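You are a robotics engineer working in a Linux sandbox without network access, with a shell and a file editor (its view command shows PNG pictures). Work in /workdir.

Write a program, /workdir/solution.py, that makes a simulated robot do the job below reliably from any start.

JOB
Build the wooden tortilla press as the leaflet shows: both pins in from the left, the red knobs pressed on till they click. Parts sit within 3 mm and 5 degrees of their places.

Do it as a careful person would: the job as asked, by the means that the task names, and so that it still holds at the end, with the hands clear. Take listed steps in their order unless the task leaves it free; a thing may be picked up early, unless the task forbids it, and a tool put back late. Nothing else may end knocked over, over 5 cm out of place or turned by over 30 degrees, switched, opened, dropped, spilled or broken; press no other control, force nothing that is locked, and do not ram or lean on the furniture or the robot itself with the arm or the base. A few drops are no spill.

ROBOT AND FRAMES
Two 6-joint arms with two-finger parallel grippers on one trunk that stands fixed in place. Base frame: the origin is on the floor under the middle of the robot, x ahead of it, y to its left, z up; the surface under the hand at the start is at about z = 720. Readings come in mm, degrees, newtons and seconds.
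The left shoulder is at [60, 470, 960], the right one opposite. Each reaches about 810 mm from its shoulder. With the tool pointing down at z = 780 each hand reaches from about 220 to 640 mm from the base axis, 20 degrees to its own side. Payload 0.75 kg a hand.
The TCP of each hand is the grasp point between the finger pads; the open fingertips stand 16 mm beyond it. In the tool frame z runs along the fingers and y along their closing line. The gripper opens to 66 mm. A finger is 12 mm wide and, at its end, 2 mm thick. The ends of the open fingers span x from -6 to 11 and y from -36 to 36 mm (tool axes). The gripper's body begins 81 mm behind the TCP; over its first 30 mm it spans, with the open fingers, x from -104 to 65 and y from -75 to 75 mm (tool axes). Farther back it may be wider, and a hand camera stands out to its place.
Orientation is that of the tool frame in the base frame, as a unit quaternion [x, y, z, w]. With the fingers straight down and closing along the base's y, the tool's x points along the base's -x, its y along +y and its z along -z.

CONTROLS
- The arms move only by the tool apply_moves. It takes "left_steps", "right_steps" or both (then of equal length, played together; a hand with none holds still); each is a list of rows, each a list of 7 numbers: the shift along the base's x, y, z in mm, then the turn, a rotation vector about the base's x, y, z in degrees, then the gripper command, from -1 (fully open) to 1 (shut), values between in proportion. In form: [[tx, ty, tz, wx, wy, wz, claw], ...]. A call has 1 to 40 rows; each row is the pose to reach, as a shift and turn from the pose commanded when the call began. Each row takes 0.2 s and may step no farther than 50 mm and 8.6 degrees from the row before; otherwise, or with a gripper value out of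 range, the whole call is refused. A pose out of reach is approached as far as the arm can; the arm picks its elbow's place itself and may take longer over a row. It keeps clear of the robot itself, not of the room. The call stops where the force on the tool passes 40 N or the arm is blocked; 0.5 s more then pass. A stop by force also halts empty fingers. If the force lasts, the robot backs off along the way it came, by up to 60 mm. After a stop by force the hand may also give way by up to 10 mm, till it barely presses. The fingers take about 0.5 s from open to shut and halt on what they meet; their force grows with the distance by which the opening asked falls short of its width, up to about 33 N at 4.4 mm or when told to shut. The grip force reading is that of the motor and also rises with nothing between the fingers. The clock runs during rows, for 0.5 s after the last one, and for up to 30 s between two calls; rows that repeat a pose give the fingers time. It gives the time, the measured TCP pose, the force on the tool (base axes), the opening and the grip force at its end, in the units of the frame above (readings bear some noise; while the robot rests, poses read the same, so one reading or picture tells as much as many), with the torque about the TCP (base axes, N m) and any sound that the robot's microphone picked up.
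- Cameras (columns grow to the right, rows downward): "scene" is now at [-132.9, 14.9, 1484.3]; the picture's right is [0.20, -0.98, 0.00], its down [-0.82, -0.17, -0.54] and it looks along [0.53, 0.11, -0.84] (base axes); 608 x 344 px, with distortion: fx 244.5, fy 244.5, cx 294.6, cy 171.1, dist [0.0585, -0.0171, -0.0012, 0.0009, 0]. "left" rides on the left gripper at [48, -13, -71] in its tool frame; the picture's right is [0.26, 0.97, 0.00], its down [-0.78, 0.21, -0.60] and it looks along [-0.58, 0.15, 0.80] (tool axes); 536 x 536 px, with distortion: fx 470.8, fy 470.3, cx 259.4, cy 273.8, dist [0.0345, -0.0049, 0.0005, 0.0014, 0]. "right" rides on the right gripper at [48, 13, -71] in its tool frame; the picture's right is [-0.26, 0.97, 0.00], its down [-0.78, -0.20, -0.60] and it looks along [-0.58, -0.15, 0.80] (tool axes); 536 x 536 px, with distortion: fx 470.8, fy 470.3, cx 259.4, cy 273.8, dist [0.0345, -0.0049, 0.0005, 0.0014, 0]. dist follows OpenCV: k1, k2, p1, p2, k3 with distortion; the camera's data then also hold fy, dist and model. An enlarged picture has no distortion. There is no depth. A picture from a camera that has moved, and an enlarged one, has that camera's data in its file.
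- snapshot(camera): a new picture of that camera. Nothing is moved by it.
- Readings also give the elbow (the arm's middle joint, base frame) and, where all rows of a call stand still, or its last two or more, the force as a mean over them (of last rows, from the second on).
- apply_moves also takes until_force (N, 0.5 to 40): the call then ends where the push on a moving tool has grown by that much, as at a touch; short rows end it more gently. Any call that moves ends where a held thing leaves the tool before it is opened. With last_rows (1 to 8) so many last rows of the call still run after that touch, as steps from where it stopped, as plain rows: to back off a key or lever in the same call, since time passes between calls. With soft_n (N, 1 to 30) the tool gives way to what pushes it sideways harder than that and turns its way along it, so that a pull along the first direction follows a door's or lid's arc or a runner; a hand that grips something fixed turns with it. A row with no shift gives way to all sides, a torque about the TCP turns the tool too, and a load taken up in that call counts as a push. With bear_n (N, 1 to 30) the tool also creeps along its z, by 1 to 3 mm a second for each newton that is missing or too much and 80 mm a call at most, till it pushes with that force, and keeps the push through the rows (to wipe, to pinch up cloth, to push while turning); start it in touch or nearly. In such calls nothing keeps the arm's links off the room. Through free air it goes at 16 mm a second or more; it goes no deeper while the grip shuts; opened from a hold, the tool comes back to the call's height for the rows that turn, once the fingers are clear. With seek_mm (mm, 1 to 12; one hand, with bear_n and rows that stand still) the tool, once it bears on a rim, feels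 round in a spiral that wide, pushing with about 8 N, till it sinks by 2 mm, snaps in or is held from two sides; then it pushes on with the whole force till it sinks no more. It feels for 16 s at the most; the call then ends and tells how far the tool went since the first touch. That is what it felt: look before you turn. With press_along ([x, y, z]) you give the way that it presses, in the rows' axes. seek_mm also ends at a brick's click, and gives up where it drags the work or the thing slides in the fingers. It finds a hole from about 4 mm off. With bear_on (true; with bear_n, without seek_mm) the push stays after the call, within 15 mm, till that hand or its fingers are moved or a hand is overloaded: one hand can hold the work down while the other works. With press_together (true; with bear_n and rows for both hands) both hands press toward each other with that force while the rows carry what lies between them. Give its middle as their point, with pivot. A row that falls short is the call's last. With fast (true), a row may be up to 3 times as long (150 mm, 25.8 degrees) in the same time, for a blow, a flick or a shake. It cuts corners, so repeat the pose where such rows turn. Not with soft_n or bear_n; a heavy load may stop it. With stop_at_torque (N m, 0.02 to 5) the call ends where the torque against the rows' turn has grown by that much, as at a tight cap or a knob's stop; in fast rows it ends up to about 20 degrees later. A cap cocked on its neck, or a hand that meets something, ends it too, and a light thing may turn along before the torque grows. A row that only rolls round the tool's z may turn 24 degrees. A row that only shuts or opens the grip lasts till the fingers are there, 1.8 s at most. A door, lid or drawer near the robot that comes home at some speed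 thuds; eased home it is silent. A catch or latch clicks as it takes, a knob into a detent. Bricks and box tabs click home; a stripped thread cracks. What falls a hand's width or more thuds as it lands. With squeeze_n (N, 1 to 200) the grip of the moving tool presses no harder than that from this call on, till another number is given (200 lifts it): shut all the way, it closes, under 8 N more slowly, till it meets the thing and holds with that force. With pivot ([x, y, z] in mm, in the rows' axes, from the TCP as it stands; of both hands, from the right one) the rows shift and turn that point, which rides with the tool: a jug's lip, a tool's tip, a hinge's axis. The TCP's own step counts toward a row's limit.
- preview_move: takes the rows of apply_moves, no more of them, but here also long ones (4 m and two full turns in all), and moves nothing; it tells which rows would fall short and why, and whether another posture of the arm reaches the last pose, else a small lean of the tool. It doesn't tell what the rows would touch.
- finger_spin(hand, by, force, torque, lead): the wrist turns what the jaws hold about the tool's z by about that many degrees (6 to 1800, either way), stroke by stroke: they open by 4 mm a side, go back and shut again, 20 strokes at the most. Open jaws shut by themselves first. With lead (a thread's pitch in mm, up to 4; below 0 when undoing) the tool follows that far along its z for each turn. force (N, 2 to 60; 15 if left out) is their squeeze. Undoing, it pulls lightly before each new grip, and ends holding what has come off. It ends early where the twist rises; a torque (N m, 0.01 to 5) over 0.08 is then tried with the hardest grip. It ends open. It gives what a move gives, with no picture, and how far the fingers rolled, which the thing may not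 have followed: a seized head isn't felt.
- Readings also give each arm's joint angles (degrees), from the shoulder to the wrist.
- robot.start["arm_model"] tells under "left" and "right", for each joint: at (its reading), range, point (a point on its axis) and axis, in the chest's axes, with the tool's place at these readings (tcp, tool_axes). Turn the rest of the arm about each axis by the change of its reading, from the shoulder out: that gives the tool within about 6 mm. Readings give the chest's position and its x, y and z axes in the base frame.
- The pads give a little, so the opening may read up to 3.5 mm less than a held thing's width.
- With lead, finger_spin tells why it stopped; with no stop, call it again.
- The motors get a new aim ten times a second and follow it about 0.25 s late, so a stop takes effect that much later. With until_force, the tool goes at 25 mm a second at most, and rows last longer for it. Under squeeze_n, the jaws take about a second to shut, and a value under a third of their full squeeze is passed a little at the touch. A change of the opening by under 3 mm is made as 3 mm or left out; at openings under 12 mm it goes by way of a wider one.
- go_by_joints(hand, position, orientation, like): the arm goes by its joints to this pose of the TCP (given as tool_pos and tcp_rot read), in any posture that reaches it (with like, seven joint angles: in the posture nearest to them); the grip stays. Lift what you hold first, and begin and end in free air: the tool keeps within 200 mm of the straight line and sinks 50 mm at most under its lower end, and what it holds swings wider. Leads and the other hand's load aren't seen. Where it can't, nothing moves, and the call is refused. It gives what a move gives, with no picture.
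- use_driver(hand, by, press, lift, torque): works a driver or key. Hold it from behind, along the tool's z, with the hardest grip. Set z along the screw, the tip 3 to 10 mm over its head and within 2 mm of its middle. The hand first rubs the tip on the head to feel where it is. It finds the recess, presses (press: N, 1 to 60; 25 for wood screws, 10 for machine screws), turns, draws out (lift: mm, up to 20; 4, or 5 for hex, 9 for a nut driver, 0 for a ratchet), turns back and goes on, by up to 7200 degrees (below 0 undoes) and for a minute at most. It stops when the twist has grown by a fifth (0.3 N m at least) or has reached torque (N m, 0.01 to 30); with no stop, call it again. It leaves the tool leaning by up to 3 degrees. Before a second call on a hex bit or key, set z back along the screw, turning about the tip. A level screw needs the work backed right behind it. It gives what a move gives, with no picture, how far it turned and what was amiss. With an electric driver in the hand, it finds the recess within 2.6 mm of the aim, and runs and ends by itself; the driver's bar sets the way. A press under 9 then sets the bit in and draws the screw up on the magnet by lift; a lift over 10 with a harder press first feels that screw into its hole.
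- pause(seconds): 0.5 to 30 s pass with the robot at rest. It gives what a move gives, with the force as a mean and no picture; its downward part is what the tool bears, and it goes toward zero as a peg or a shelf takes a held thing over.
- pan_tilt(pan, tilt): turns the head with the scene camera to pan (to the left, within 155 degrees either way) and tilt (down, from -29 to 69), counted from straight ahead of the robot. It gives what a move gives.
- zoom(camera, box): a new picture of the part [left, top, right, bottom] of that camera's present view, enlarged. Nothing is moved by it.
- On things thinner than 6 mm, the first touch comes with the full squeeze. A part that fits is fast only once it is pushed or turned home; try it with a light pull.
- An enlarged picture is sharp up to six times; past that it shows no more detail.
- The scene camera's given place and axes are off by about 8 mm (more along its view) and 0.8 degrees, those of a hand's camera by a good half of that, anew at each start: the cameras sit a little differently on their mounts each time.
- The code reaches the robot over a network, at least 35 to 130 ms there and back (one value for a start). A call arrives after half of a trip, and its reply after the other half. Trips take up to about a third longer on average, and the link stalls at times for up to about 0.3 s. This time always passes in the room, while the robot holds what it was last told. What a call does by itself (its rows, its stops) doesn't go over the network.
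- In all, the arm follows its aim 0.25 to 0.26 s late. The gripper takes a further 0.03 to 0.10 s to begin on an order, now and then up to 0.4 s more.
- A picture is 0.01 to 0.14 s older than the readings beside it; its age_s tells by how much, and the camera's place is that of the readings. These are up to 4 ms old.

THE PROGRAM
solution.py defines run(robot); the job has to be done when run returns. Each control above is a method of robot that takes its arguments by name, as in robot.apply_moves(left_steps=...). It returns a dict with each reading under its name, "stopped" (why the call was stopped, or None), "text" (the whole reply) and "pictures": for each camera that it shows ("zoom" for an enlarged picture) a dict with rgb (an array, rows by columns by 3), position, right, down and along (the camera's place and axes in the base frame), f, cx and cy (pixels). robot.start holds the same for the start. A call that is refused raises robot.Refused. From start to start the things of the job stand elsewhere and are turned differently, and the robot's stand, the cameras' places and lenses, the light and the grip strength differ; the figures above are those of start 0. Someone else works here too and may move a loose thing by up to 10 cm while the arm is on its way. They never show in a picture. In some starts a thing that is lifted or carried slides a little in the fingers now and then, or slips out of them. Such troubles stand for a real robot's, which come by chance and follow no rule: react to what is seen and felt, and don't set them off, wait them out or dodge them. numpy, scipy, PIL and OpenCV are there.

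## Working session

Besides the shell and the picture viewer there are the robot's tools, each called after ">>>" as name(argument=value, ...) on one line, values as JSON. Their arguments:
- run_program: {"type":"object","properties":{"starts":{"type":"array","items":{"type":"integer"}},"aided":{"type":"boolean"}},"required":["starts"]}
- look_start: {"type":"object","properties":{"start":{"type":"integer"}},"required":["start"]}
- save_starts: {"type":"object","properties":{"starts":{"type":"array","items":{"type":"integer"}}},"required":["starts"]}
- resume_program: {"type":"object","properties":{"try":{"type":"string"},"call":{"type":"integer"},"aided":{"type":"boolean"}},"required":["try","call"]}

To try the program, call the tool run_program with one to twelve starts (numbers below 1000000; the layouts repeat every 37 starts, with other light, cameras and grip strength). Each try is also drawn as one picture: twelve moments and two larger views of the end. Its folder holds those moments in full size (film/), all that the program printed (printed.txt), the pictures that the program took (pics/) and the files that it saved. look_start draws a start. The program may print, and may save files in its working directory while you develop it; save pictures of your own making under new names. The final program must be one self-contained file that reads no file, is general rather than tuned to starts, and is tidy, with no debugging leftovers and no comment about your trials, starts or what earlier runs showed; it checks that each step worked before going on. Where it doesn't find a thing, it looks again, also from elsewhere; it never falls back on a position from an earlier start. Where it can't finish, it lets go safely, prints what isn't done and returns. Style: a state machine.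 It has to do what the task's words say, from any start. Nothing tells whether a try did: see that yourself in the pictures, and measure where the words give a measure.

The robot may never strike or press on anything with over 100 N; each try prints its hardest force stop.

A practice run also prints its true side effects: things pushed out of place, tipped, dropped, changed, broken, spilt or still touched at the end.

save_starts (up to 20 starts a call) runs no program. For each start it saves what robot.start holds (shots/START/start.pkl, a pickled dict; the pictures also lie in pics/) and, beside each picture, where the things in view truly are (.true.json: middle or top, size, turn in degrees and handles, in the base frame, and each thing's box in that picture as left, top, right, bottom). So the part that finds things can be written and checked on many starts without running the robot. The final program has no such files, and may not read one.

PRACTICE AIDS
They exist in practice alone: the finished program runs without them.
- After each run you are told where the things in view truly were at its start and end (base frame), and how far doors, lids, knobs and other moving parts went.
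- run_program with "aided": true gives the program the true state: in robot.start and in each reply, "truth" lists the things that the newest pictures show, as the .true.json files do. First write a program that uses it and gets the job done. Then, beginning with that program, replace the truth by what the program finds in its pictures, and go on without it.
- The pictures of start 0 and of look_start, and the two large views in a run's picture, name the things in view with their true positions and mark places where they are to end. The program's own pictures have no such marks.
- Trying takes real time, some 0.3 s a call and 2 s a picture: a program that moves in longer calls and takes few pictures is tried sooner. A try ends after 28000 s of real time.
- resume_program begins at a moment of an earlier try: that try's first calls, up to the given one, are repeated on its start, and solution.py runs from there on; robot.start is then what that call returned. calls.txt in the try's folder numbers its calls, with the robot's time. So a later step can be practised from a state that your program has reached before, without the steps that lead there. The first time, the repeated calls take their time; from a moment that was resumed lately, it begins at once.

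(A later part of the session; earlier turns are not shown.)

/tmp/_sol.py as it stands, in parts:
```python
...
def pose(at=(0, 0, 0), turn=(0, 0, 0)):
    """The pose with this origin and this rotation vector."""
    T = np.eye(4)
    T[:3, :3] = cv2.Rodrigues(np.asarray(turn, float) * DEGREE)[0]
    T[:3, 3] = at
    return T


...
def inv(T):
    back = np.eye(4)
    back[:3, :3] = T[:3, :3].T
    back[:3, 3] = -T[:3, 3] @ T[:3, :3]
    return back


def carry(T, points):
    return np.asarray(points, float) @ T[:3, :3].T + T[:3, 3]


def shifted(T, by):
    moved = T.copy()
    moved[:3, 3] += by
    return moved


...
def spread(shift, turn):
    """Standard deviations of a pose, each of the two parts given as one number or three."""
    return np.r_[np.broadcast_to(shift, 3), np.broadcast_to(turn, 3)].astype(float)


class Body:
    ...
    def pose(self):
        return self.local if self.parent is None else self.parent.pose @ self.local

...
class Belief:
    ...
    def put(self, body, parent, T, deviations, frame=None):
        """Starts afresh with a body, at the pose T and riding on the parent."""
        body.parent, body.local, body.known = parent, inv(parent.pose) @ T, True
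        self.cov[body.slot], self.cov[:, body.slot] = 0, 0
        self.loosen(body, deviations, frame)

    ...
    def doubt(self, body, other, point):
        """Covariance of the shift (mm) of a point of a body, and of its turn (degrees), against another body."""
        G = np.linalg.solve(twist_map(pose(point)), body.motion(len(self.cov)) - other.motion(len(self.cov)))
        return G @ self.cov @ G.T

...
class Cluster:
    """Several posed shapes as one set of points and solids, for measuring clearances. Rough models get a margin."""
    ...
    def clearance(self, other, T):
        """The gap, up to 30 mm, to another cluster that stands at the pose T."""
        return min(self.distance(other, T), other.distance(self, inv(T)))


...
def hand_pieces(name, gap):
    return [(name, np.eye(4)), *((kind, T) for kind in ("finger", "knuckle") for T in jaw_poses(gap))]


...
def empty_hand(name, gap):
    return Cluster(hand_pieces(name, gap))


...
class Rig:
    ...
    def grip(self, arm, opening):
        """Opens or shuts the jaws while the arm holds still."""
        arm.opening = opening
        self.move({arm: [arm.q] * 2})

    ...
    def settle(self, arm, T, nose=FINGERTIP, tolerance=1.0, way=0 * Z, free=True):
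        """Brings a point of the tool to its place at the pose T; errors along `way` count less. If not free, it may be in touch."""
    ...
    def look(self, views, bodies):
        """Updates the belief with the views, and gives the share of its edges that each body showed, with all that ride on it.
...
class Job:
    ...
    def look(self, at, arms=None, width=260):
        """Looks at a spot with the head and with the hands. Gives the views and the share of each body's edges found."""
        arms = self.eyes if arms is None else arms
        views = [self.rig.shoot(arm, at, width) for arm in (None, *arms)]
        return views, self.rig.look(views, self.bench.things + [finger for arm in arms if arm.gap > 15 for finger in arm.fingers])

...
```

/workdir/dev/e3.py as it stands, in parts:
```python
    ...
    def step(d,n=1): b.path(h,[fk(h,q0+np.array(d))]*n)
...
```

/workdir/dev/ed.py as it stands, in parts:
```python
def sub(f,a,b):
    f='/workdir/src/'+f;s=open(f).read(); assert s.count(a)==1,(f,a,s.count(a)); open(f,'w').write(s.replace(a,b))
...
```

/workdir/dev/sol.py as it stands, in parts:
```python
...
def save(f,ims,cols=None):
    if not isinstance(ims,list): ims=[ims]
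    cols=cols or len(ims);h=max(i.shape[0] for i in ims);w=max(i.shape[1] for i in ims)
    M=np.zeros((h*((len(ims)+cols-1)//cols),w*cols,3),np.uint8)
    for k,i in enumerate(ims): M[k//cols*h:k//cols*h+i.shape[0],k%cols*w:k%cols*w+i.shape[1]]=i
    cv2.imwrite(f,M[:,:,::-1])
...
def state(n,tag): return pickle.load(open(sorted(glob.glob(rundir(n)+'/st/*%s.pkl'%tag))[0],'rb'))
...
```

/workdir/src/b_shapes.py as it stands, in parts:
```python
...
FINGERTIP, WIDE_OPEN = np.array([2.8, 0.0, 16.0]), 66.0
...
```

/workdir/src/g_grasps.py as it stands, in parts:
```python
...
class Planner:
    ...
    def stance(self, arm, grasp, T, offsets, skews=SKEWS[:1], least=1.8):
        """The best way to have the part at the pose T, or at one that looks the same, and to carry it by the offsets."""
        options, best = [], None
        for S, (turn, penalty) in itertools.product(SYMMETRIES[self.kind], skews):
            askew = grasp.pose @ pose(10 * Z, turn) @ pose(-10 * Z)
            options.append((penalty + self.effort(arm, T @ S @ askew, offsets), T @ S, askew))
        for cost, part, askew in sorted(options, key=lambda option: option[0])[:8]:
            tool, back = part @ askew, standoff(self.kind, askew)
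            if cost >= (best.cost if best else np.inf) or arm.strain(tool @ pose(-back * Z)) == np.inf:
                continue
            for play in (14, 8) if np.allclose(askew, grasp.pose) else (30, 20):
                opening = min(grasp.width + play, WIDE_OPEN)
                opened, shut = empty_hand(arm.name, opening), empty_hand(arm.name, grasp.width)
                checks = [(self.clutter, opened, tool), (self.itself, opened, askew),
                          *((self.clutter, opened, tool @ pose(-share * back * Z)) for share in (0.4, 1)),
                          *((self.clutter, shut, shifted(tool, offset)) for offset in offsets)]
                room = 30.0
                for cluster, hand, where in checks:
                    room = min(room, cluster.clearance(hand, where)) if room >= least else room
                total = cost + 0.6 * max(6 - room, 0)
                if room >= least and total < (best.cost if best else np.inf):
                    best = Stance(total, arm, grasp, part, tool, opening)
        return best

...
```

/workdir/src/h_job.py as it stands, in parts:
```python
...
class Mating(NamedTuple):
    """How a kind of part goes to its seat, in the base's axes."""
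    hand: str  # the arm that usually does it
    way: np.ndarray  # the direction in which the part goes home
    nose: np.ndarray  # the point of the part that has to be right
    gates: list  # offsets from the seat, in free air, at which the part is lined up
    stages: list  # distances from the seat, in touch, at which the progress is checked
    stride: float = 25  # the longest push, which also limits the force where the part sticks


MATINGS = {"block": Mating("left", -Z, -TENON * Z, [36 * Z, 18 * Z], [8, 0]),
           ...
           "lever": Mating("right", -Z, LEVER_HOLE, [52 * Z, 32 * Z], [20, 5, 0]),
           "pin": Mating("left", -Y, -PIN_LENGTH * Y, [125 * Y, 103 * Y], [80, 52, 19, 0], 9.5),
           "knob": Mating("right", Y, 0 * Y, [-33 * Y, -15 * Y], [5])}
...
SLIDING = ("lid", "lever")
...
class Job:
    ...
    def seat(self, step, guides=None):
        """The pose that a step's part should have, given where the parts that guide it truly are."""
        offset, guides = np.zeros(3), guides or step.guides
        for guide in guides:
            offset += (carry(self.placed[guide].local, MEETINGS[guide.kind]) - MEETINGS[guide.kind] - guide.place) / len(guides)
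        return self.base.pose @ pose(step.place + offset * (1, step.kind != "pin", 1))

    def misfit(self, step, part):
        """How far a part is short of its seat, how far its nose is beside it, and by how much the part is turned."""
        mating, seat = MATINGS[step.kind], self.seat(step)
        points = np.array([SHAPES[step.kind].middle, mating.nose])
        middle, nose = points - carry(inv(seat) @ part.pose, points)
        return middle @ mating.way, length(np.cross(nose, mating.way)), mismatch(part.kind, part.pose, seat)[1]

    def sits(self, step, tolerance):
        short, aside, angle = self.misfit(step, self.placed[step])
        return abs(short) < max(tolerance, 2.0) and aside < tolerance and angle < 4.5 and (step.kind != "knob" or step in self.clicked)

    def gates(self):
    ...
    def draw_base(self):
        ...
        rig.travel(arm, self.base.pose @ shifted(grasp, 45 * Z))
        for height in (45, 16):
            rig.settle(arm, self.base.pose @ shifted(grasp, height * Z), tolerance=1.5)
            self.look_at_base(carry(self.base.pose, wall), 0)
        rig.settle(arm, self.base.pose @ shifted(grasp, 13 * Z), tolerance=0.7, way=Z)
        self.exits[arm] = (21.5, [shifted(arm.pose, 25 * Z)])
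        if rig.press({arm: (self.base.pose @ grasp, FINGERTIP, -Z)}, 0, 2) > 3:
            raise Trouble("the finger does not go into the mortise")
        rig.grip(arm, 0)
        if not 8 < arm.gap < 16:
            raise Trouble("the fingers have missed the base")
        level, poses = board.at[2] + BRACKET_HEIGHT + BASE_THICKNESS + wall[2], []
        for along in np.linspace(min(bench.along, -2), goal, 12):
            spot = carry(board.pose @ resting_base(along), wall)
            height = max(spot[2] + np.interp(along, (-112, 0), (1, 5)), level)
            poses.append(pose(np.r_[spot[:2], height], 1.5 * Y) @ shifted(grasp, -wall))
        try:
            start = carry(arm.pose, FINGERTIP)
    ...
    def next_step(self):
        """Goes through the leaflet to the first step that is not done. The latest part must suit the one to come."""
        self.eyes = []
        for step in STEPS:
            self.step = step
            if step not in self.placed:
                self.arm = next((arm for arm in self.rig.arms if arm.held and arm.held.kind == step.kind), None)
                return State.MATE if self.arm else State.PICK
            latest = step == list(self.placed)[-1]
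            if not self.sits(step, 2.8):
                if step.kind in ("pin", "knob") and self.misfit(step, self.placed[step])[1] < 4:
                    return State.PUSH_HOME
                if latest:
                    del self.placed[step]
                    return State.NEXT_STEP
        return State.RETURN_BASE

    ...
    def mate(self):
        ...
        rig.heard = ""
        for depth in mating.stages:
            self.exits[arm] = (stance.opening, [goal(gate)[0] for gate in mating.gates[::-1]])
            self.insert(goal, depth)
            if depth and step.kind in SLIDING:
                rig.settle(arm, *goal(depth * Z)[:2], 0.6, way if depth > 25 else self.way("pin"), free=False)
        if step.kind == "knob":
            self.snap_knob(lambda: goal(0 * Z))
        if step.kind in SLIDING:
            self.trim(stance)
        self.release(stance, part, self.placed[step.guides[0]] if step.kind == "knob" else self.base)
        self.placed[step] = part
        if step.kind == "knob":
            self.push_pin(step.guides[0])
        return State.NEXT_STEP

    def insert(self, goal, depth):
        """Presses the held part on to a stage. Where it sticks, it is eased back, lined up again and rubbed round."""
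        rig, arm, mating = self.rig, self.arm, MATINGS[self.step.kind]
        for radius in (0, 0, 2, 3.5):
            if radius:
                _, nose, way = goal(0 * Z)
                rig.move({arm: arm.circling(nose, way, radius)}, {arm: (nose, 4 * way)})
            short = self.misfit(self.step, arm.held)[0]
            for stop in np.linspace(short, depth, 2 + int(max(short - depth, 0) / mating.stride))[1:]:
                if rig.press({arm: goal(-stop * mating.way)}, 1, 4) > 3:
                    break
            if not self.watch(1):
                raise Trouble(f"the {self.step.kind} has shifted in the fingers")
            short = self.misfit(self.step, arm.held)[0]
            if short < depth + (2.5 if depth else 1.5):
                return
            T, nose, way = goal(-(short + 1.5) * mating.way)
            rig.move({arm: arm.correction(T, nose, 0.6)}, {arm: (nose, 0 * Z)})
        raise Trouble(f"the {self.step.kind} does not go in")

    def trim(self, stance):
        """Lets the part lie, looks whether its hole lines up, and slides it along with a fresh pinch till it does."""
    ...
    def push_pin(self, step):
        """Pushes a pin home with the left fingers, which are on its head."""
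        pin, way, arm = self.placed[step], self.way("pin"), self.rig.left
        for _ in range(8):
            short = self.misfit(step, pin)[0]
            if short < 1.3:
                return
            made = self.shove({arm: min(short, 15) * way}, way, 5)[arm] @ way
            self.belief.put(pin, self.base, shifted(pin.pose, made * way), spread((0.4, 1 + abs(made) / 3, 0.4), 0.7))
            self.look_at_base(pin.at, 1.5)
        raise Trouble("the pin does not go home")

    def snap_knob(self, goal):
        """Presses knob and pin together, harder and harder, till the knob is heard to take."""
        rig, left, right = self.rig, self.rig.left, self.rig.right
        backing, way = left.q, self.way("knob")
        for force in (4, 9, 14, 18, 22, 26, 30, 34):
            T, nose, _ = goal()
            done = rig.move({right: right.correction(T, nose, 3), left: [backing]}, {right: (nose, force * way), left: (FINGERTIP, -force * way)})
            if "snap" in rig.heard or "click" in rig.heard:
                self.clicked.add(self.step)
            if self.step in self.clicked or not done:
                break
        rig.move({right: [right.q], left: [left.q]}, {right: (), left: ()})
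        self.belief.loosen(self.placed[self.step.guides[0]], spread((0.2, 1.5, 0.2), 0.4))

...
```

```bash
cd /workdir/dev; cat > q1.py <<'E'
from sol import *
for tag in ('0509_015','0537_020','0542_021','0555_023','0602_032','0623_035'):
    job,views,bodies,a,k,truth=state(22,'look'+tag)
    rig=job.rig; arm=rig.left
    rig.look(views,bodies)
    out=[]
    for st,p in job.placed.items():
        c=Cluster([(p.kind,p.pose)])
        out.append('%s %.1f'%(st.name,c.clearance(empty_hand('left',round(arm.gap+1.5)),arm.pose)))
    print(tag,[o for o in out if not o.endswith('30.0')])
    T=inv(job.base.pose)@arm.pose
    print('  tool in base',T[:3,3],'x',T[:3,0],'z',T[:3,2],'tip in pin',carry(inv(arm.held.local),FINGERTIP), 'z in pin',inv(arm.held.local)[:3,2])
    r=rig.right
    print('  right tip',carry(inv(job.base.pose)@r.pose,FINGERTIP),'pin vs right',Cluster([('pin',arm.held.pose)]).clearance(empty_hand('right',0),r.pose), 'hands', Cluster([(k,r.pose@T) for k,T in hand_pieces('right',0)]).clearance(empty_hand('left',22),arm.pose))
E
python3 q1.py
```

```text
0509_015 []
  tool in base [-100.06  151.24   72.53] x [-0.    1.   -0.08] z [-0.01 -0.08 -1.  ] tip in pin [ 0.22  7.03 -7.69] z in pin [ 0.   -0.07 -1.  ]
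  right tip [-100.07  -43.18   76.57] pin vs right 30.0 hands 30.0
0537_020 ['left lever post -0.3', 'lever 22.8']
  tool in base [-99.1   51.59  74.92] x [-0.    1.    0.03] z [-0.01  0.03 -1.  ] tip in pin [ 0.41  6.29 -8.96] z in pin [ 0.    0.01 -1.  ]
  right tip [-97.08 -42.77  77.37] pin vs right 5.749755859375 hands 5.6240234375
0542_021 ['left lever post -0.2', 'lever 23.0']
  tool in base [-98.69  51.23  74.91] x [-0.    1.    0.03] z [-0.01  0.03 -1.  ] tip in pin [ 0.36  6.51 -9.14] z in pin [-0. -0. -1.]
  right tip [-96.98 -42.85  77.48] pin vs right 5.570672988891602 hands 5.41162109375
0555_023 ['left lever post -0.3', 'lever 22.9']
  tool in base [-97.86  51.19  75.1 ] x [0.   1.   0.03] z [-0.01  0.03 -1.  ] tip in pin [ 0.46  6.31 -9.69] z in pin [ 0.    0.02 -1.  ]
  right tip [-97.05 -43.4   77.33] pin vs right 4.3720703125 hands 4.88189697265625
0602_032 ['left lever post -0.5', 'lid 29.9', 'pressure bar 27.8', 'lever 21.5']
  tool in base [-98.2   49.06  74.96] x [0.   1.   0.05] z [-0.    0.05 -1.  ] tip in pin [ 0.14  7.36 -7.42] z in pin [-0.    0.03 -1.  ]
  right tip [-99.77 -45.62  72.52] pin vs right 1.1566162109375 hands 8.575931549072266
0623_035 ['left lever post -0.2', 'lid 28.7', 'pressure bar 27.9', 'lever 21.7']
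  tool in base [-97.61  47.86  75.13] x [0.01 1.   0.02] z [-0.    0.02 -1.  ] tip in pin [ 0.11  6.92 -7.91] z in pin [-0.   -0.01 -1.  ]
  right tip [-99.81 -45.95  71.48] pin vs right -0.6387939453125 hands 9.434783935546875
```

```bash
cd /workdir/dev; python3 - <<'E'
from sol import *
ims=[]
for tag in ('0542_021','0623_035'):
    job,views,bodies,a,k,truth=state(22,'look'+tag)
    ims.append(cv2.resize(views[0].rgb[100:230,200:380],None,fx=3.5,fy=3.5,interpolation=cv2.INTER_CUBIC))
    im=views[1].rgb[120:420,150:450].astype(float)/255
    ims.append(cv2.resize((im**0.5*255).astype(np.uint8),None,fx=1.6,fy=1.6,interpolation=cv2.INTER_CUBIC))
save('/workdir/m.png',ims,2)
E
```

```text
(no output)
```

View /workdir/m.png

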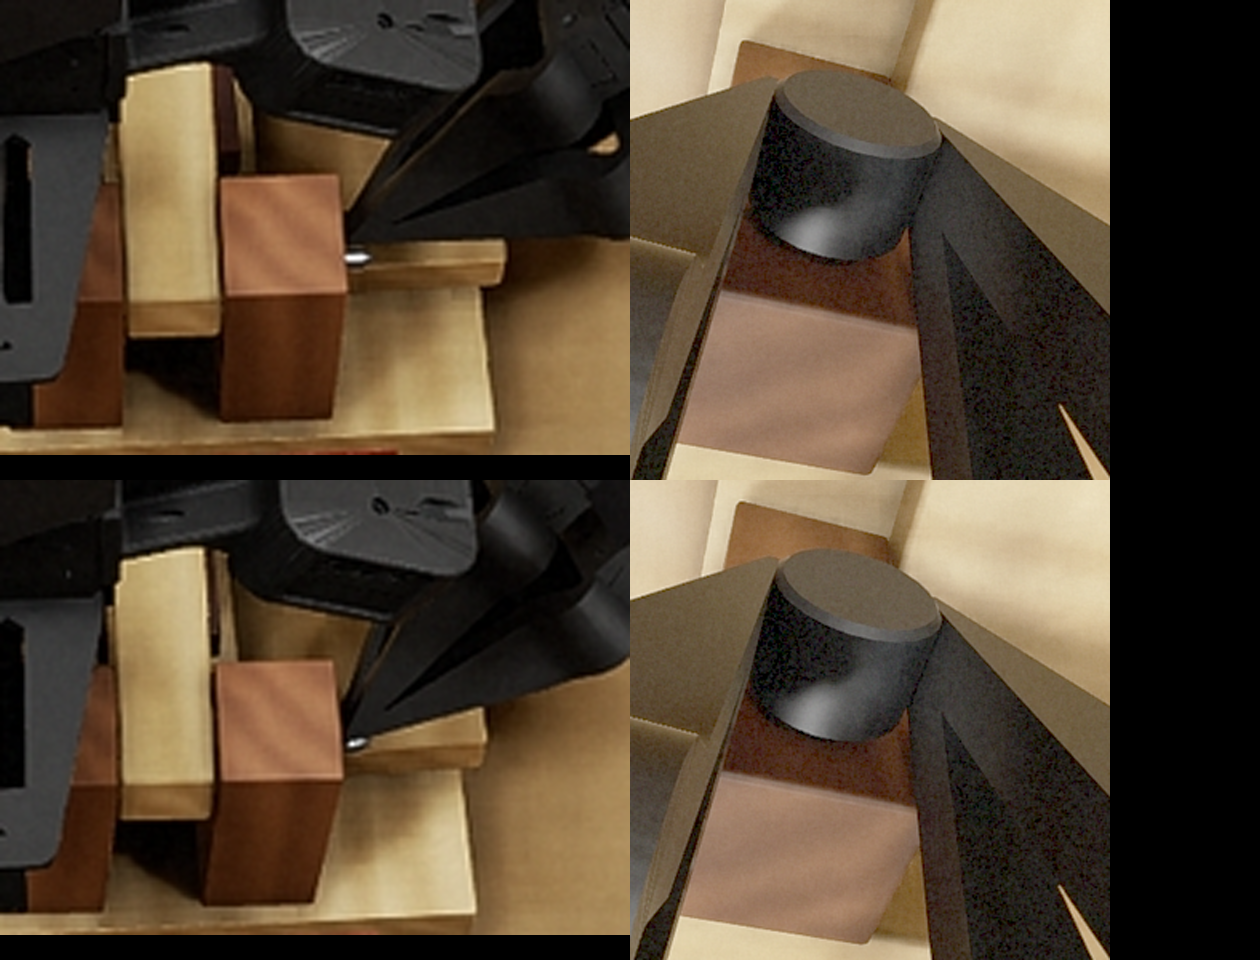

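```bash
cd /workdir; cat src/c_vision.py; cat dev/ed.py
```

```text
# ------------------------------------------------------------------------------------------------ pictures

def picture_pose(picture):
    T = np.eye(4)
    T[:3, :3] = Rotation.from_matrix(np.array([picture[key] for key in ("right", "down", "along")], float).T).as_matrix()
    T[:3, 3] = picture["position"]
    return T


def band(value, low, high, soft):
    return np.clip(np.minimum(value - low, high - value) / soft + 0.5, 0, 1)


class View:
    """An undistorted picture; `pose` is the best estimate of where its camera stood."""

    def __init__(self, picture, camera):
        self.camera, self.pose = camera, picture_pose(picture)
        self.rgb = np.asarray(picture["rgb"], np.uint8)
        self.focus, self.centre = picture["f"], np.array([picture["cx"], picture["cy"]])
        self.size = np.array(self.rgb.shape[1::-1])
        self.tone = cv2.GaussianBlur(np.sqrt(self.rgb.astype(np.float32) / 255 + 0.02), (0, 0), 0.7)
        self.maps = {}

    def project(self, points):
        local = carry(inv(self.pose), points)
        return local[..., :2] / np.maximum(local[..., 2:], 1.0) * self.focus + self.centre

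    def inside(self, pixels, border=4):
        return np.all((pixels > border) & (pixels < self.size - 1 - border), axis=-1)

    def normals(self, points, tangents):
        along = self.project(points + 0.1 * tangents) - self.project(points)
        return unit(along[:, ::-1] * (-1, 1))

    def scale(self, point):
        """Pixels to the mm at a point."""
        return self.focus / max(carry(inv(self.pose), point)[2], 20.0)

    def slopes(self, points, normals):
        """How far the points' pixels move along their normals for each part of a twist of the points."""
        local = carry(inv(self.pose), points)
        push = np.c_[normals, -np.sum(normals * local[:, :2], axis=1) / local[:, 2]] * (self.focus / local[:, 2:])
        push = push @ self.pose[:3, :3].T
        return np.hstack([push, np.cross(points, push)])

    def edges(self, pixels, normals, ridges, reach):
        """How far along each normal the best edge or drawn line lies, and how much it is to be trusted."""
        steps = np.arange(-np.ceil(reach) - 2, np.ceil(reach) + 2.01, 0.5)
        profile = 0
        for aside in (-1.5, 0, 1.5):
            at = pixels[:, None] + steps[:, None] * normals[:, None] + aside * (normals[:, ::-1] * (1, -1))[:, None]
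            profile = profile + cv2.remap(self.tone, at.astype(np.float32), None, cv2.INTER_LINEAR, borderMode=cv2.BORDER_REPLICATE) / 3
        strength = length(profile[:, 4:-2] - profile[:, 2:-4])
        strength[ridges] = (profile[ridges, 6:] + profile[ridges, :-6] - 2 * profile[ridges, 3:-3]).mean(axis=2).clip(min=0)
        steps = steps[4:-4]
        before, here, after = strength[:, :-2], strength[:, 1:-1], strength[:, 2:]
        merit = np.sqrt(here) * (here >= before) * (here >= after) * np.exp(-0.5 * (steps / reach) ** 2)
        rows, best = np.arange(len(pixels)), merit.argmax(axis=1)
        before, here, after = before[rows, best], here[rows, best], after[rows, best]
        offsets = steps[best] + np.clip(0.25 * (before - after) / np.minimum(before - 2 * here + after, -1e-9), -0.5, 0.5)
        return offsets, (merit[rows, best] > 0) * here**4 / (here**4 + 0.014**4)

    def outlines(self, pixels, normals, shrink):
        """Between 0 and 1: whether an edge of the right direction passes within a few pixels of the shrunk picture."""
        level = int(np.clip(np.round(-2 * np.log2(shrink)), 0, 5))
        shrink = 2 ** (-level / 2)
        if level not in self.maps:
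            tone = cv2.GaussianBlur(cv2.resize(self.tone, None, fx=shrink, fy=shrink, interpolation=cv2.INTER_AREA), (0, 0), 1.0)
            gx, gy = cv2.Sobel(tone, -1, 1, 0) / 8, cv2.Sobel(tone, -1, 0, 1) / 8
            xx, xy, yy = (gx * gx).sum(axis=2), (gx * gy).sum(axis=2), (gy * gy).sum(axis=2)
            self.maps[level] = np.array([
                cv2.GaussianBlur(((xx * np.cos(a) ** 2 + xy * np.sin(2 * a) + yy * np.sin(a) ** 2) / (xx + yy + 1e-4)) ** 4, (0, 0), 1.0)
                for a in np.arange(12) * np.pi / 12], np.float32)
        table = self.maps[level]
        turn = np.rint(np.arctan2(normals[..., 1], normals[..., 0]) * 12 / np.pi).astype(int) % 12
        column, row = np.moveaxis(((pixels + 0.5) * shrink).astype(int), -1, 0)
        return table[turn, row.clip(0, table.shape[1] - 1), column.clip(0, table.shape[2] - 1)]

    def colours(self, pixels, colour):
        """Between 0 and 1: whether the pixels have the named colour."""
        if colour not in self.maps:
            hue, saturation, value = cv2.split(cv2.cvtColor(cv2.GaussianBlur(self.rgb.astype(np.float32) / 255, (0, 0), 1.0), cv2.COLOR_RGB2HSV))
            hue = (hue + 180) % 360 - 180
            self.maps[colour] = {
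                "brown": lambda: band(hue, 9, 30, 6) * band(saturation, 0.36, 2, 0.1) * band(value, 0.12, 2, 0.06),
                "maroon": lambda: band(hue, -25, 13, 6) * band(saturation, 0.33, 2, 0.1) * band(value, 0.06, 0.8, 0.06),
                "red": lambda: band(hue, -20, 12, 6) * band(saturation, 0.5, 2, 0.1) * band(value, 0.25, 2, 0.1),
                "pale": lambda: band(hue, 27, 65, 6) * band(saturation, 0.12, 2, 0.06),
                "green": lambda: band(hue, 85, 160, 10) * band(saturation, 0.3, 2, 0.1),
                "black": lambda: band(value, -1, 0.3, 0.1)}[colour]()
        column, row = np.moveaxis((pixels + 0.5).astype(int), -1, 0)
        return self.maps[colour][row.clip(0, self.size[1] - 1), column.clip(0, self.size[0] - 1)]

    def align(self, points, normals, doubt):
        """The small rigid motion, within the covariance `doubt` about their middle, that lays the samples best on edges."""
        middle, every = points.mean(axis=0), max(1, len(points) // 220)
        points, normals = points[::every], normals[::every]
        slopes = self.slopes(points, normals) @ twist_map(pose(middle))
        metric, prior, random = slopes.T @ slopes / len(points), np.linalg.inv(doubt), np.random.default_rng(0)
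        count = int(np.clip(40 * np.sqrt(np.linalg.det(np.eye(6) + doubt @ metric / 4)), 200, 12000))
        guesses = np.vstack([np.zeros(6), random.multivariate_normal(np.zeros(6), 1.7 * doubt, count)])
        for shrink, scatter in ((0.35 if count > 3000 else 0.5, 3.5), (0.5, 2.0), (0.7, 1.2), (1.0, 0.7), (1.0, 0.7)):
            merit = -0.002 * np.sum(guesses @ prior * guesses, axis=1)
            for part in np.array_split(np.arange(len(guesses)), len(guesses) // 1000 + 1):
                pixels = self.project(points + guesses[part, None, :3] + np.cross(guesses[part, None, 3:] * DEGREE, points - middle))
                merit[part] += np.mean(self.inside(pixels, 0) * (self.outlines(pixels, normals, shrink) - 0.15), axis=1)
            best = guesses[np.argsort(-merit)[:max(6, len(guesses) // 60)]]
            near = np.linalg.inv(prior + metric / scatter**2 * 3)
            guesses = np.vstack([best, best.repeat(40, axis=0) + random.multivariate_normal(np.zeros(6), (near + near.T) / 2, 40 * len(best))])
        return pose(middle + best[0, :3], best[0, 3:]) @ pose(-middle)


# ------------------------------------------------------------------------------------------------ what is believed

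def spread(shift, turn):
    """Standard deviations of a pose, each of the two parts given as one number or three."""
    return np.r_[np.broadcast_to(shift, 3), np.broadcast_to(turn, 3)].astype(float)


class Body:
    """A frame that rides on a parent frame, with a shape or without. Its six errors are in its own axes."""

    errors = 6

    def __init__(self, kind=None, parent=None, local=np.eye(4)):
        self.kind, self.parent, self.local, self.slot = kind, parent, local, None
        self.known = True

    @property
    def pose(self):
        return self.local if self.parent is None else self.parent.pose @ self.local

    @property
    def at(self):
        return self.pose[:3, 3]

    def motion(self, size):
        """The twist that each of the filter's errors gives this frame."""
        G = np.zeros((6, size)) if self.parent is None else self.parent.motion(size)
        if self.slot is not None:
            G[:, self.slot] = twist_map(self.pose)
        return G

    def nudge(self, by):
        self.local = self.local @ pose(by[:3], by[3:])

    @property
    def middle(self):
        return carry(self.pose, SHAPES[self.kind].middle)

    @property
    def root(self):
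        return self if self.parent is None else self.parent.root

    def rides_on(self, other):
        return self is other or (self.parent is not None and self.parent.rides_on(other))


class Linkage(Body):
    """The tool's pose by an arm's joints, whose errors are the joints' offsets, their sag and the shoulder's place."""

    errors = 12
    SPREAD = np.array([1.5, 1.5, 1.5, 1.8, 1.8, 1.8, 0.8, 0.8, 0.8, 2, 2, 2])

    def __init__(self, side):
        super().__init__()
        self.side, self.local, self.q, self.cached = side, np.zeros(12), np.zeros(6), (None, None)

    def solve(self, q):
        """The true tool pose at these readings, and its twist for each error."""
        frames, axes, tool = links(self.side, q)
        loads = np.cross(tool[:3, 3] - frames[:, :3, 3], -Z)
        bends = np.zeros((6, 9))
        bends[:, :6] = np.eye(6)
        bends[[1, 2, 4], [6, 7, 8]] = np.sum(loads * axes, axis=1)[[1, 2, 4]] / (500, 300, 150)
        frames, axes, tool = links(self.side, q + bends @ self.local[:9])
        twists = np.vstack([np.cross(frames[:, :3, 3], axes).T, axes.T]) * DEGREE
        return shifted(tool, self.local[9:]), np.hstack([twists @ bends, np.eye(6, 3)])

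    def solved(self):
        key = self.q.tobytes() + self.local.tobytes()
        if key != self.cached[0]:
            self.cached = (key, self.solve(self.q))
        return self.cached[1]

    @property
    def pose(self):
        return self.solved()[0]

    def motion(self, size):
        G = np.zeros((6, size))
        G[:, self.slot] = self.solved()[1]
        return G

    def nudge(self, by):
        self.local = self.local + by


class Belief:
    """A Kalman filter over the errors of all bodies, updated with the edges found in pictures."""

    def __init__(self):
        self.bodies, self.cov = [], np.zeros((0, 0))

    def add(self, body, deviations=None):
        self.bodies.append(body)
        if deviations is not None:
            body.slot = slice(len(self.cov), len(self.cov) + body.errors)
            self.cov = np.pad(self.cov, (0, body.errors))
            self.loosen(body, deviations)
        return body

    def loosen(self, body, deviations, frame=None):
        """Adds to the doubt about a body, in its own axes or in those of a frame."""
        root = np.diag(deviations) if frame is None else np.linalg.solve(twist_map(body.pose), twist_map(frame) * deviations)
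        self.cov[body.slot, body.slot] += root @ root.T

    def fade(self, body, share, deviations):
        """Keeps only a share of what is known about an error that wanders about zero."""
        body.local = blend(np.eye(4), body.local, share)
        self.cov[body.slot] *= share
        self.cov[:, body.slot] *= share
        self.loosen(body, deviations * np.sqrt(1 - share**2))

    def put(self, body, parent, T, deviations, frame=None):
        """Starts afresh with a body, at the pose T and riding on the parent."""
        body.parent, body.local, body.known = parent, inv(parent.pose) @ T, True
        self.cov[body.slot], self.cov[:, body.slot] = 0, 0
        self.loosen(body, deviations, frame)

    def save(self):
        return [(body.parent, body.local, body.known) for body in self.bodies], self.cov.copy()

    def restore(self, saved):
        for body, state in zip(self.bodies, saved[0]):
            body.parent, body.local, body.known = state
        self.cov = saved[1].copy()

    def doubt(self, body, other, point):
        """Covariance of the shift (mm) of a point of a body, and of its turn (degrees), against another body."""
        G = np.linalg.solve(twist_map(pose(point)), body.motion(len(self.cov)) - other.motion(len(self.cov)))
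        return G @ self.cov @ G.T

    def solids(self, without=()):
        return [body for body in self.bodies if body.kind and body.known and body not in without]

    def hidden(self, view, points):
        """Which points other bodies hide in a view. The robot's parts are modelled roughly and get a margin."""
        hidden = np.zeros(len(points), bool)
        for body in self.solids():
            back = inv(body.pose)
            margin = {"finger": 1.0, "knuckle": 1.5, "left": 3.0, "right": 3.0, "forearm": 5.0}.get(body.kind, 0.0)
            eye = carry(back, view.pose[:3, 3])
            if not margin or SHAPES[body.kind].gap(eye[None]) > margin:
                hidden |= SHAPES[body.kind].hides(eye, carry(back, points), margin)
        return hidden

    def visible(self, view, bodies):
        """For each body the indices of the edge samples that the view should show."""
        facing = {}
        for body in bodies:
            if body.kind == "finger" and body.parent is not view.camera.parent:
                continue
            points, chosen = SHAPES[body.kind].contour(carry(inv(body.pose), view.pose[:3, 3]))
            points = carry(body.pose, points)
            chosen = np.flatnonzero(chosen & view.inside(view.project(points)) & (carry(inv(view.pose), points)[:, 2] > 30))
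            facing[body] = (chosen, points[chosen])
        if not facing:
            return {}
        hidden = self.hidden(view, np.vstack([points for _, points in facing.values()]))
        hidden = dict(zip(facing, np.split(hidden, np.cumsum([len(chosen) for chosen, _ in facing.values()])[:-1])))
        shown = {body: chosen if body.kind == "finger" else chosen[~hidden[body]] for body, (chosen, _) in facing.items()}
        return {body: chosen for body, chosen in shown.items() if len(chosen) >= 6}

    @staticmethod
    def samples(view, body, chosen):
        shape, T = SHAPES[body.kind], body.pose
        points = carry(T, shape.contour(carry(inv(T), view.pose[:3, 3]))[0][chosen])
        return points, view.project(points), view.normals(points, shape.tangents[chosen] @ T[:3, :3].T)

    def rough_alignment(self, view, shown):
        """A coarse match of the whole picture; what rides in a hand or is much in doubt is matched by itself."""
        groups, motions = {}, {}
        for body in shown:
            leader = body
            while leader.parent is not None and (leader.slot is None or np.diag(self.cov)[leader.slot].max() < 2):
                leader = leader.parent
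            if body.kind != "finger":
                groups.setdefault(leader, []).append(body)
        for group in groups.values():
            points, _, normals = map(np.vstack, zip(*(self.samples(view, body, shown[body]) for body in group)))
            doubt = self.doubt(max(group, key=lambda body: len(shown[body])), view.camera, points.mean(axis=0))
            motions.update(dict.fromkeys(group, view.align(points, normals, doubt + np.diag(spread(0.6, 0.2) ** 2))))
        return motions

    def evidence(self, view, body, chosen, reach, motion=None):
        """The information that a view holds on a body's twist against the camera, and the share of edges found."""
        points, pixels, normals = self.samples(view, body, chosen)
        shape, middle = SHAPES[body.kind], points.mean(axis=0)
        start = pixels if motion is None else view.project(carry(motion, points))
        offsets, trust = view.edges(start, normals, shape.ridges[chosen], reach)
        scale = view.scale(middle)
        noise = np.hypot(0.6, 0.15 * scale)
        weights = trust / (1 + (offsets / max(reach / 3, noise)) ** 2) ** 2 * min(1.0, shape.step * scale / 4) / noise**2
        slopes = view.slopes(points, normals)
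        information = slopes.T @ (slopes * weights[:, None])
        pull = slopes.T @ (weights * (offsets + np.sum((start - pixels) * normals, axis=1)))
        # However many samples there are, the model and the lens allow only so much precision.
        floor = twist_map(pose(middle)) * spread(0.12, 0.12 / DEGREE / max(length(points - middle).mean(), 5))
        temper = np.linalg.inv(np.eye(6) + information @ floor @ floor.T)
        return temper @ information, temper @ pull, np.mean(trust * (np.abs(offsets) < 1.2 * noise + 0.4))

    def fit(self, views, bodies, rough=True):
        """Fits all errors to the views. Gives, for each view and body, the count of samples and the share found."""
        size = len(self.cov)
        prior, moved = np.linalg.inv(self.cov), np.zeros(size)
        motions, shown, found = {view: {} for view in views}, {}, {}
        for turn, reach in enumerate((4, 5, 4, 3, 2.5, 2, 2)):
            information, pull, found = prior.copy(), -prior @ moved, {}
            for view in views:
                view.pose = view.camera.pose
                if turn in (0, 1, 4):
                    shown[view] = self.visible(view, bodies)
                if turn == 0 and rough:
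                    motions[view] = self.rough_alignment(view, shown[view])
                for body, chosen in shown[view].items():
                    local, drive, share = self.evidence(view, body, chosen, reach, motions[view].get(body) if turn == 0 else None)
                    G = body.motion(size) - view.camera.motion(size)
                    information += G.T @ local @ G
                    pull += G.T @ drive
                    found[view, body] = (len(chosen), share)
            step = np.linalg.solve(information, pull)
            moved += step
            for body in self.bodies:
                if body.slot is not None:
                    body.nudge(step[body.slot])
        cov = np.linalg.inv(information)
        self.cov = (cov + cov.T) / 2
        for view in views:
            view.pose = view.camera.pose
        return found

def sub(f,a,b):
    f='/workdir/src/'+f;s=open(f).read(); assert s.count(a)==1,(f,a,s.count(a)); open(f,'w').write(s.replace(a,b))
def cut(f,a,b,new):
    f='/workdir/src/'+f;s=open(f).read(); assert s.count(a)==1,(f,a,s.count(a)); i=s.index(a); j=s.index(b,i) if b else len(s); open(f,'w').write(s[:i]+new+s[j:])
```

```bash
cd /workdir/dev; cat > e1.py <<'E'
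from ed import *
sub('g_grasps.py',"*((self.clutter, shut, shifted(tool, offset)) for offset in offsets)]","*((self.clutter, shut, shifted(tool, offset)) for offset in (0 * Z, *offsets))]")
sub('h_job.py',"""    stride: float = 25  # the longest push, which also limits the force where the part sticks
""","""    stride: float = 25  # the longest push, which also limits the force where the part sticks
    slack: float = 1.5  # how far short of its seat the part may be let go
""")
sub('h_job.py',"[80, 52, 19, 0], 9.5),","[80, 52, 19, 0], 9.5, 6),")
sub('h_job.py',"if short < depth + (2.5 if depth else 1.5):","if short < depth + (2.5 if depth else mating.slack):")
sub('h_job.py',""""pin": spread(0.4, 0.4), "knob\"""",""""pin": spread((0.15, 0.4, 0.15), 0.1), "knob\"""")
sub('h_job.py',"""        return abs(short) < max(tolerance, 2.0) and aside < tolerance and angle < 4.5 and (step.kind != "knob" or step in self.clicked)
""","""        if step.kind in ("pin", "knob"):
            return abs(short) < tolerance and aside < 6 and (step.kind == "pin" or step in self.clicked)
        return abs(short) < tolerance and aside < tolerance and angle < 4.5

    def thread(self, step, pin, on, doubt):
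        \"\"\"Notes that a pin lies in its holes and has gone further by `on`; only its depth is in much doubt.\"\"\"
        T = self.seat(step) @ pose((self.misfit(step, pin)[0] - on) * Y - 0.5 * Z)
        self.belief.put(pin, self.base, T, spread((0.5, doubt, 0.4), 0.4), T @ pose(-42.5 * Y))
""")
sub('h_job.py',"""            self.belief.put(pin, self.base, shifted(pin.pose, made * way), spread((0.4, 1 + abs(made) / 3, 0.4), 0.7))
""","""            self.thread(step, pin, made, 1 + abs(made) / 3)
""")
sub('h_job.py',"""        if step.kind in SLIDING:
            self.trim(stance)
""","""        if step.kind in SLIDING:
            self.trim(stance)
        if step.kind == "pin":
            self.thread(step, part, 0, 1)
            arm.held = None
""")
sub('h_job.py',"""            rig.grip(arm, 0)
            rig.settle(arm, shifted(arm.pose, -offset[0, 3]""","""            rig.settle(arm, shifted(part.pose @ stance.grasp.pose, 1.5 * Z))
            rig.grip(arm, 0)
            rig.settle(arm, shifted(arm.pose, -offset[0, 3]""")
sub('h_job.py',"[self.step.guides[0]], spread((0.2, 1.5, 0.2), 0.4))","[self.step.guides[0]], spread((0.2, 1.5, 0.2), 0.2))")
sub('h_job.py',"self.misfit(step, self.placed[step])[1] < 4:","self.misfit(step, self.placed[step])[1] < 6:")
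E
python3 e1.py; cat pl1.py; time python3 pl1.py 1 2 2>&1 | tail -40
```

```text
from fake import *
for n in map(int,sys.argv[1:]):
    job=setup(n); print('== start',n,job.bench.board.at,job.bench.along)
    for step in STEPS:
        job.step=step; t=time.process_time()
        for leg in range(3):
            parts=[p for p in job.bench.parts if p.kind==step.kind and p not in job.placed.values()]
            try: part,st=job.plan(parts)
            except Trouble as e: print(step.name,e); part=parts[0]; break
            arm=st.arm; pl=Planner(job.rig,job.bench,part)
            g=st.grasp
            s2=pl.stance(arm,Grasp(g.pose,g.width),job.seat(step),job.gates(),least=0.2)
            print('%-18s %s pick %.1f+%.1f %s open %.0f w%d at %s'%(step.name,arm.name[0],st.cost,g.cost,hl(st.tool),st.opening,g.width,part.middle.round(0)),
                  'place %.1f %s open %.0f'%(s2.cost,hl(s2.tool),s2.opening) if s2 else 'ASIDE','tip',carry(g.pose,FINGERTIP).round(0),'cpu %.1f'%(time.process_time()-t))
            if s2: break
            places=pl.stances(job.rig.arms,job.seat(step),job.gates())
            hold=[Stance(0.0,arm,Grasp(g.pose,g.width),part.pose,st.tool,0.0)]
            rest=pl.staged(hold,places.values())[2]
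            if rest is None: print('no rest'); break
            job.belief.put(part,job.bench.board,rest.part,spread(.5,.5))
        job.belief.put(part,job.base,job.seat(step),spread(.3,.3)); job.placed[step]=part
== start 1 [585.  10. 729.] -210.0
right hinge block  l pick 3.5+1.5 h -90 l 30 open 40 w32 at [619. 305. 758.] place 1.1 h -82 l 30 open 46 tip [ 0. -2. 25.] cpu 2.5
left hinge block   l pick 4.3+1.5 h  -5 l 45 open 46 w32 at [732. 252. 749.] place 1.6 h -85 l 45 open 46 tip [ 0.  2. 26.] cpu 1.5
right lever post   l pick 0.2+0.0 h -90 l  0 open 46 w32 at [551. 305. 776.] place 0.0 h  -0 l  5 open 46 tip [ 0. -0. 41.] cpu 6.4
left lever post    l pick 0.3+0.0 h-110 l  0 open 46 w32 at [492. 264. 776.] place 0.0 h  -0 l  5 open 46 tip [ 0. -0. 41.] cpu 4.2
lid                r pick 0.1+1.9 h   0 l 15 open 54 w40 at [ 586. -320.  753.] place 0.6 h   0 l 20 open 54 tip [-11.   0.  28.] cpu 1.0
hinge pin          l pick 0.9+1.9 h -90 l 30 open 36 w22 at [545. 194. 745.] place 2.6 h -82 l 30 open 36 tip [0. 7. 1.] cpu 14.4
hinge knob         r pick 3.7+1.9 h  90 l 15 open 36 w22 at [ 545. -125.  743.] place 0.5 h  72 l 16 open 36 tip [  0. -10.   1.] cpu 17.1
pressure bar       l pick 1.4+1.9 h -14 l  0 open 46 w32 at [614. 436. 736.] place 0.3 h   0 l  5 open 46 tip [ 0.  0. -2.] cpu 6.0
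lever              r pick 1.0+1.5 h  -0 l 15 open 38 w24 at [ 586. -185.  741.] place 0.4 h  -0 l 20 open 38 tip [1. 0. 3.] cpu 1.7
lever pin          l pick 0.8+1.9 h -46 l 21 open 36 w22 at [625. 194. 745.] place 3.0 h-148 l 29 open 36 tip [0. 8. 1.] cpu 8.0
lever knob no grasp suits the knob
== start 2 [535. -40. 729.] -160.0
right hinge block  l pick 3.1+0.0 h -74 l 45 open 46 w32 at [649. 407. 749.] place 2.4 h -84 l 45 open 46 tip [ 0. -8. 20.] cpu 4.3
left hinge block   l pick 2.2+1.5 h -90 l 30 open 40 w32 at [569. 255. 758.] place 0.7 h -79 l 31 open 46 tip [ 0.  2. 25.] cpu 2.0
right lever post   l pick 0.4+0.6 h -90 l 15 open 46 w32 at [501. 255. 776.] place 0.1 h -67 l 16 open 46 tip [ 0.  2. 44.] cpu 3.9
left lever post    l pick 0.2+0.0 h  90 l  0 open 46 w32 at [435. 255. 776.] place 0.0 h   0 l  7 open 46 tip [ 0. -0. 41.] cpu 2.1
lid                r pick 0.1+1.1 h   0 l  0 open 54 w40 at [ 535. -370.  753.] place 0.2 h   0 l  7 open 54 tip [-11.   0.  24.] cpu 1.1
hinge pin          l pick 0.9+1.9 h -90 l 30 open 36 w22 at [495. 144. 745.] place 2.6 h -79 l 31 open 36 tip [0. 7. 1.] cpu 11.1
hinge knob         r pick 2.0+1.9 h  90 l 15 open 36 w22 at [ 495. -176.  743.] place 0.5 h  67 l 16 open 36 tip [  0. -10.  -1.] cpu 20.5
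pressure bar       l pick 1.6+1.9 h  36 l 15 open 46 w32 at [459. 342. 736.] place 1.8 h   0 l 22 open 46 tip [-0.  0.  1.] cpu 8.2
lever              r pick 1.3+1.1 h -90 l  0 open 38 w24 at [ 536. -235.  741.] place 0.7 h  -0 l  7 open 38 tip [0. 0. 6.] cpu 2.0
lever pin          l pick 0.5+1.9 h -46 l 21 open 36 w22 at [575. 144. 745.] place 2.9 h-146 l 28 open 36 tip [ 0.  8. -1.] cpu 8.3
lever knob         r pick 4.1+1.9 h  90 l 15 open 36 w22 at [ 575. -176.  743.] place 0.9 h 119 l 17 open 36 tip [  0. -10.  -1.] cpu 15.8
real	2m53.988s
user	2m54.095s
sys	0m0.048s
```

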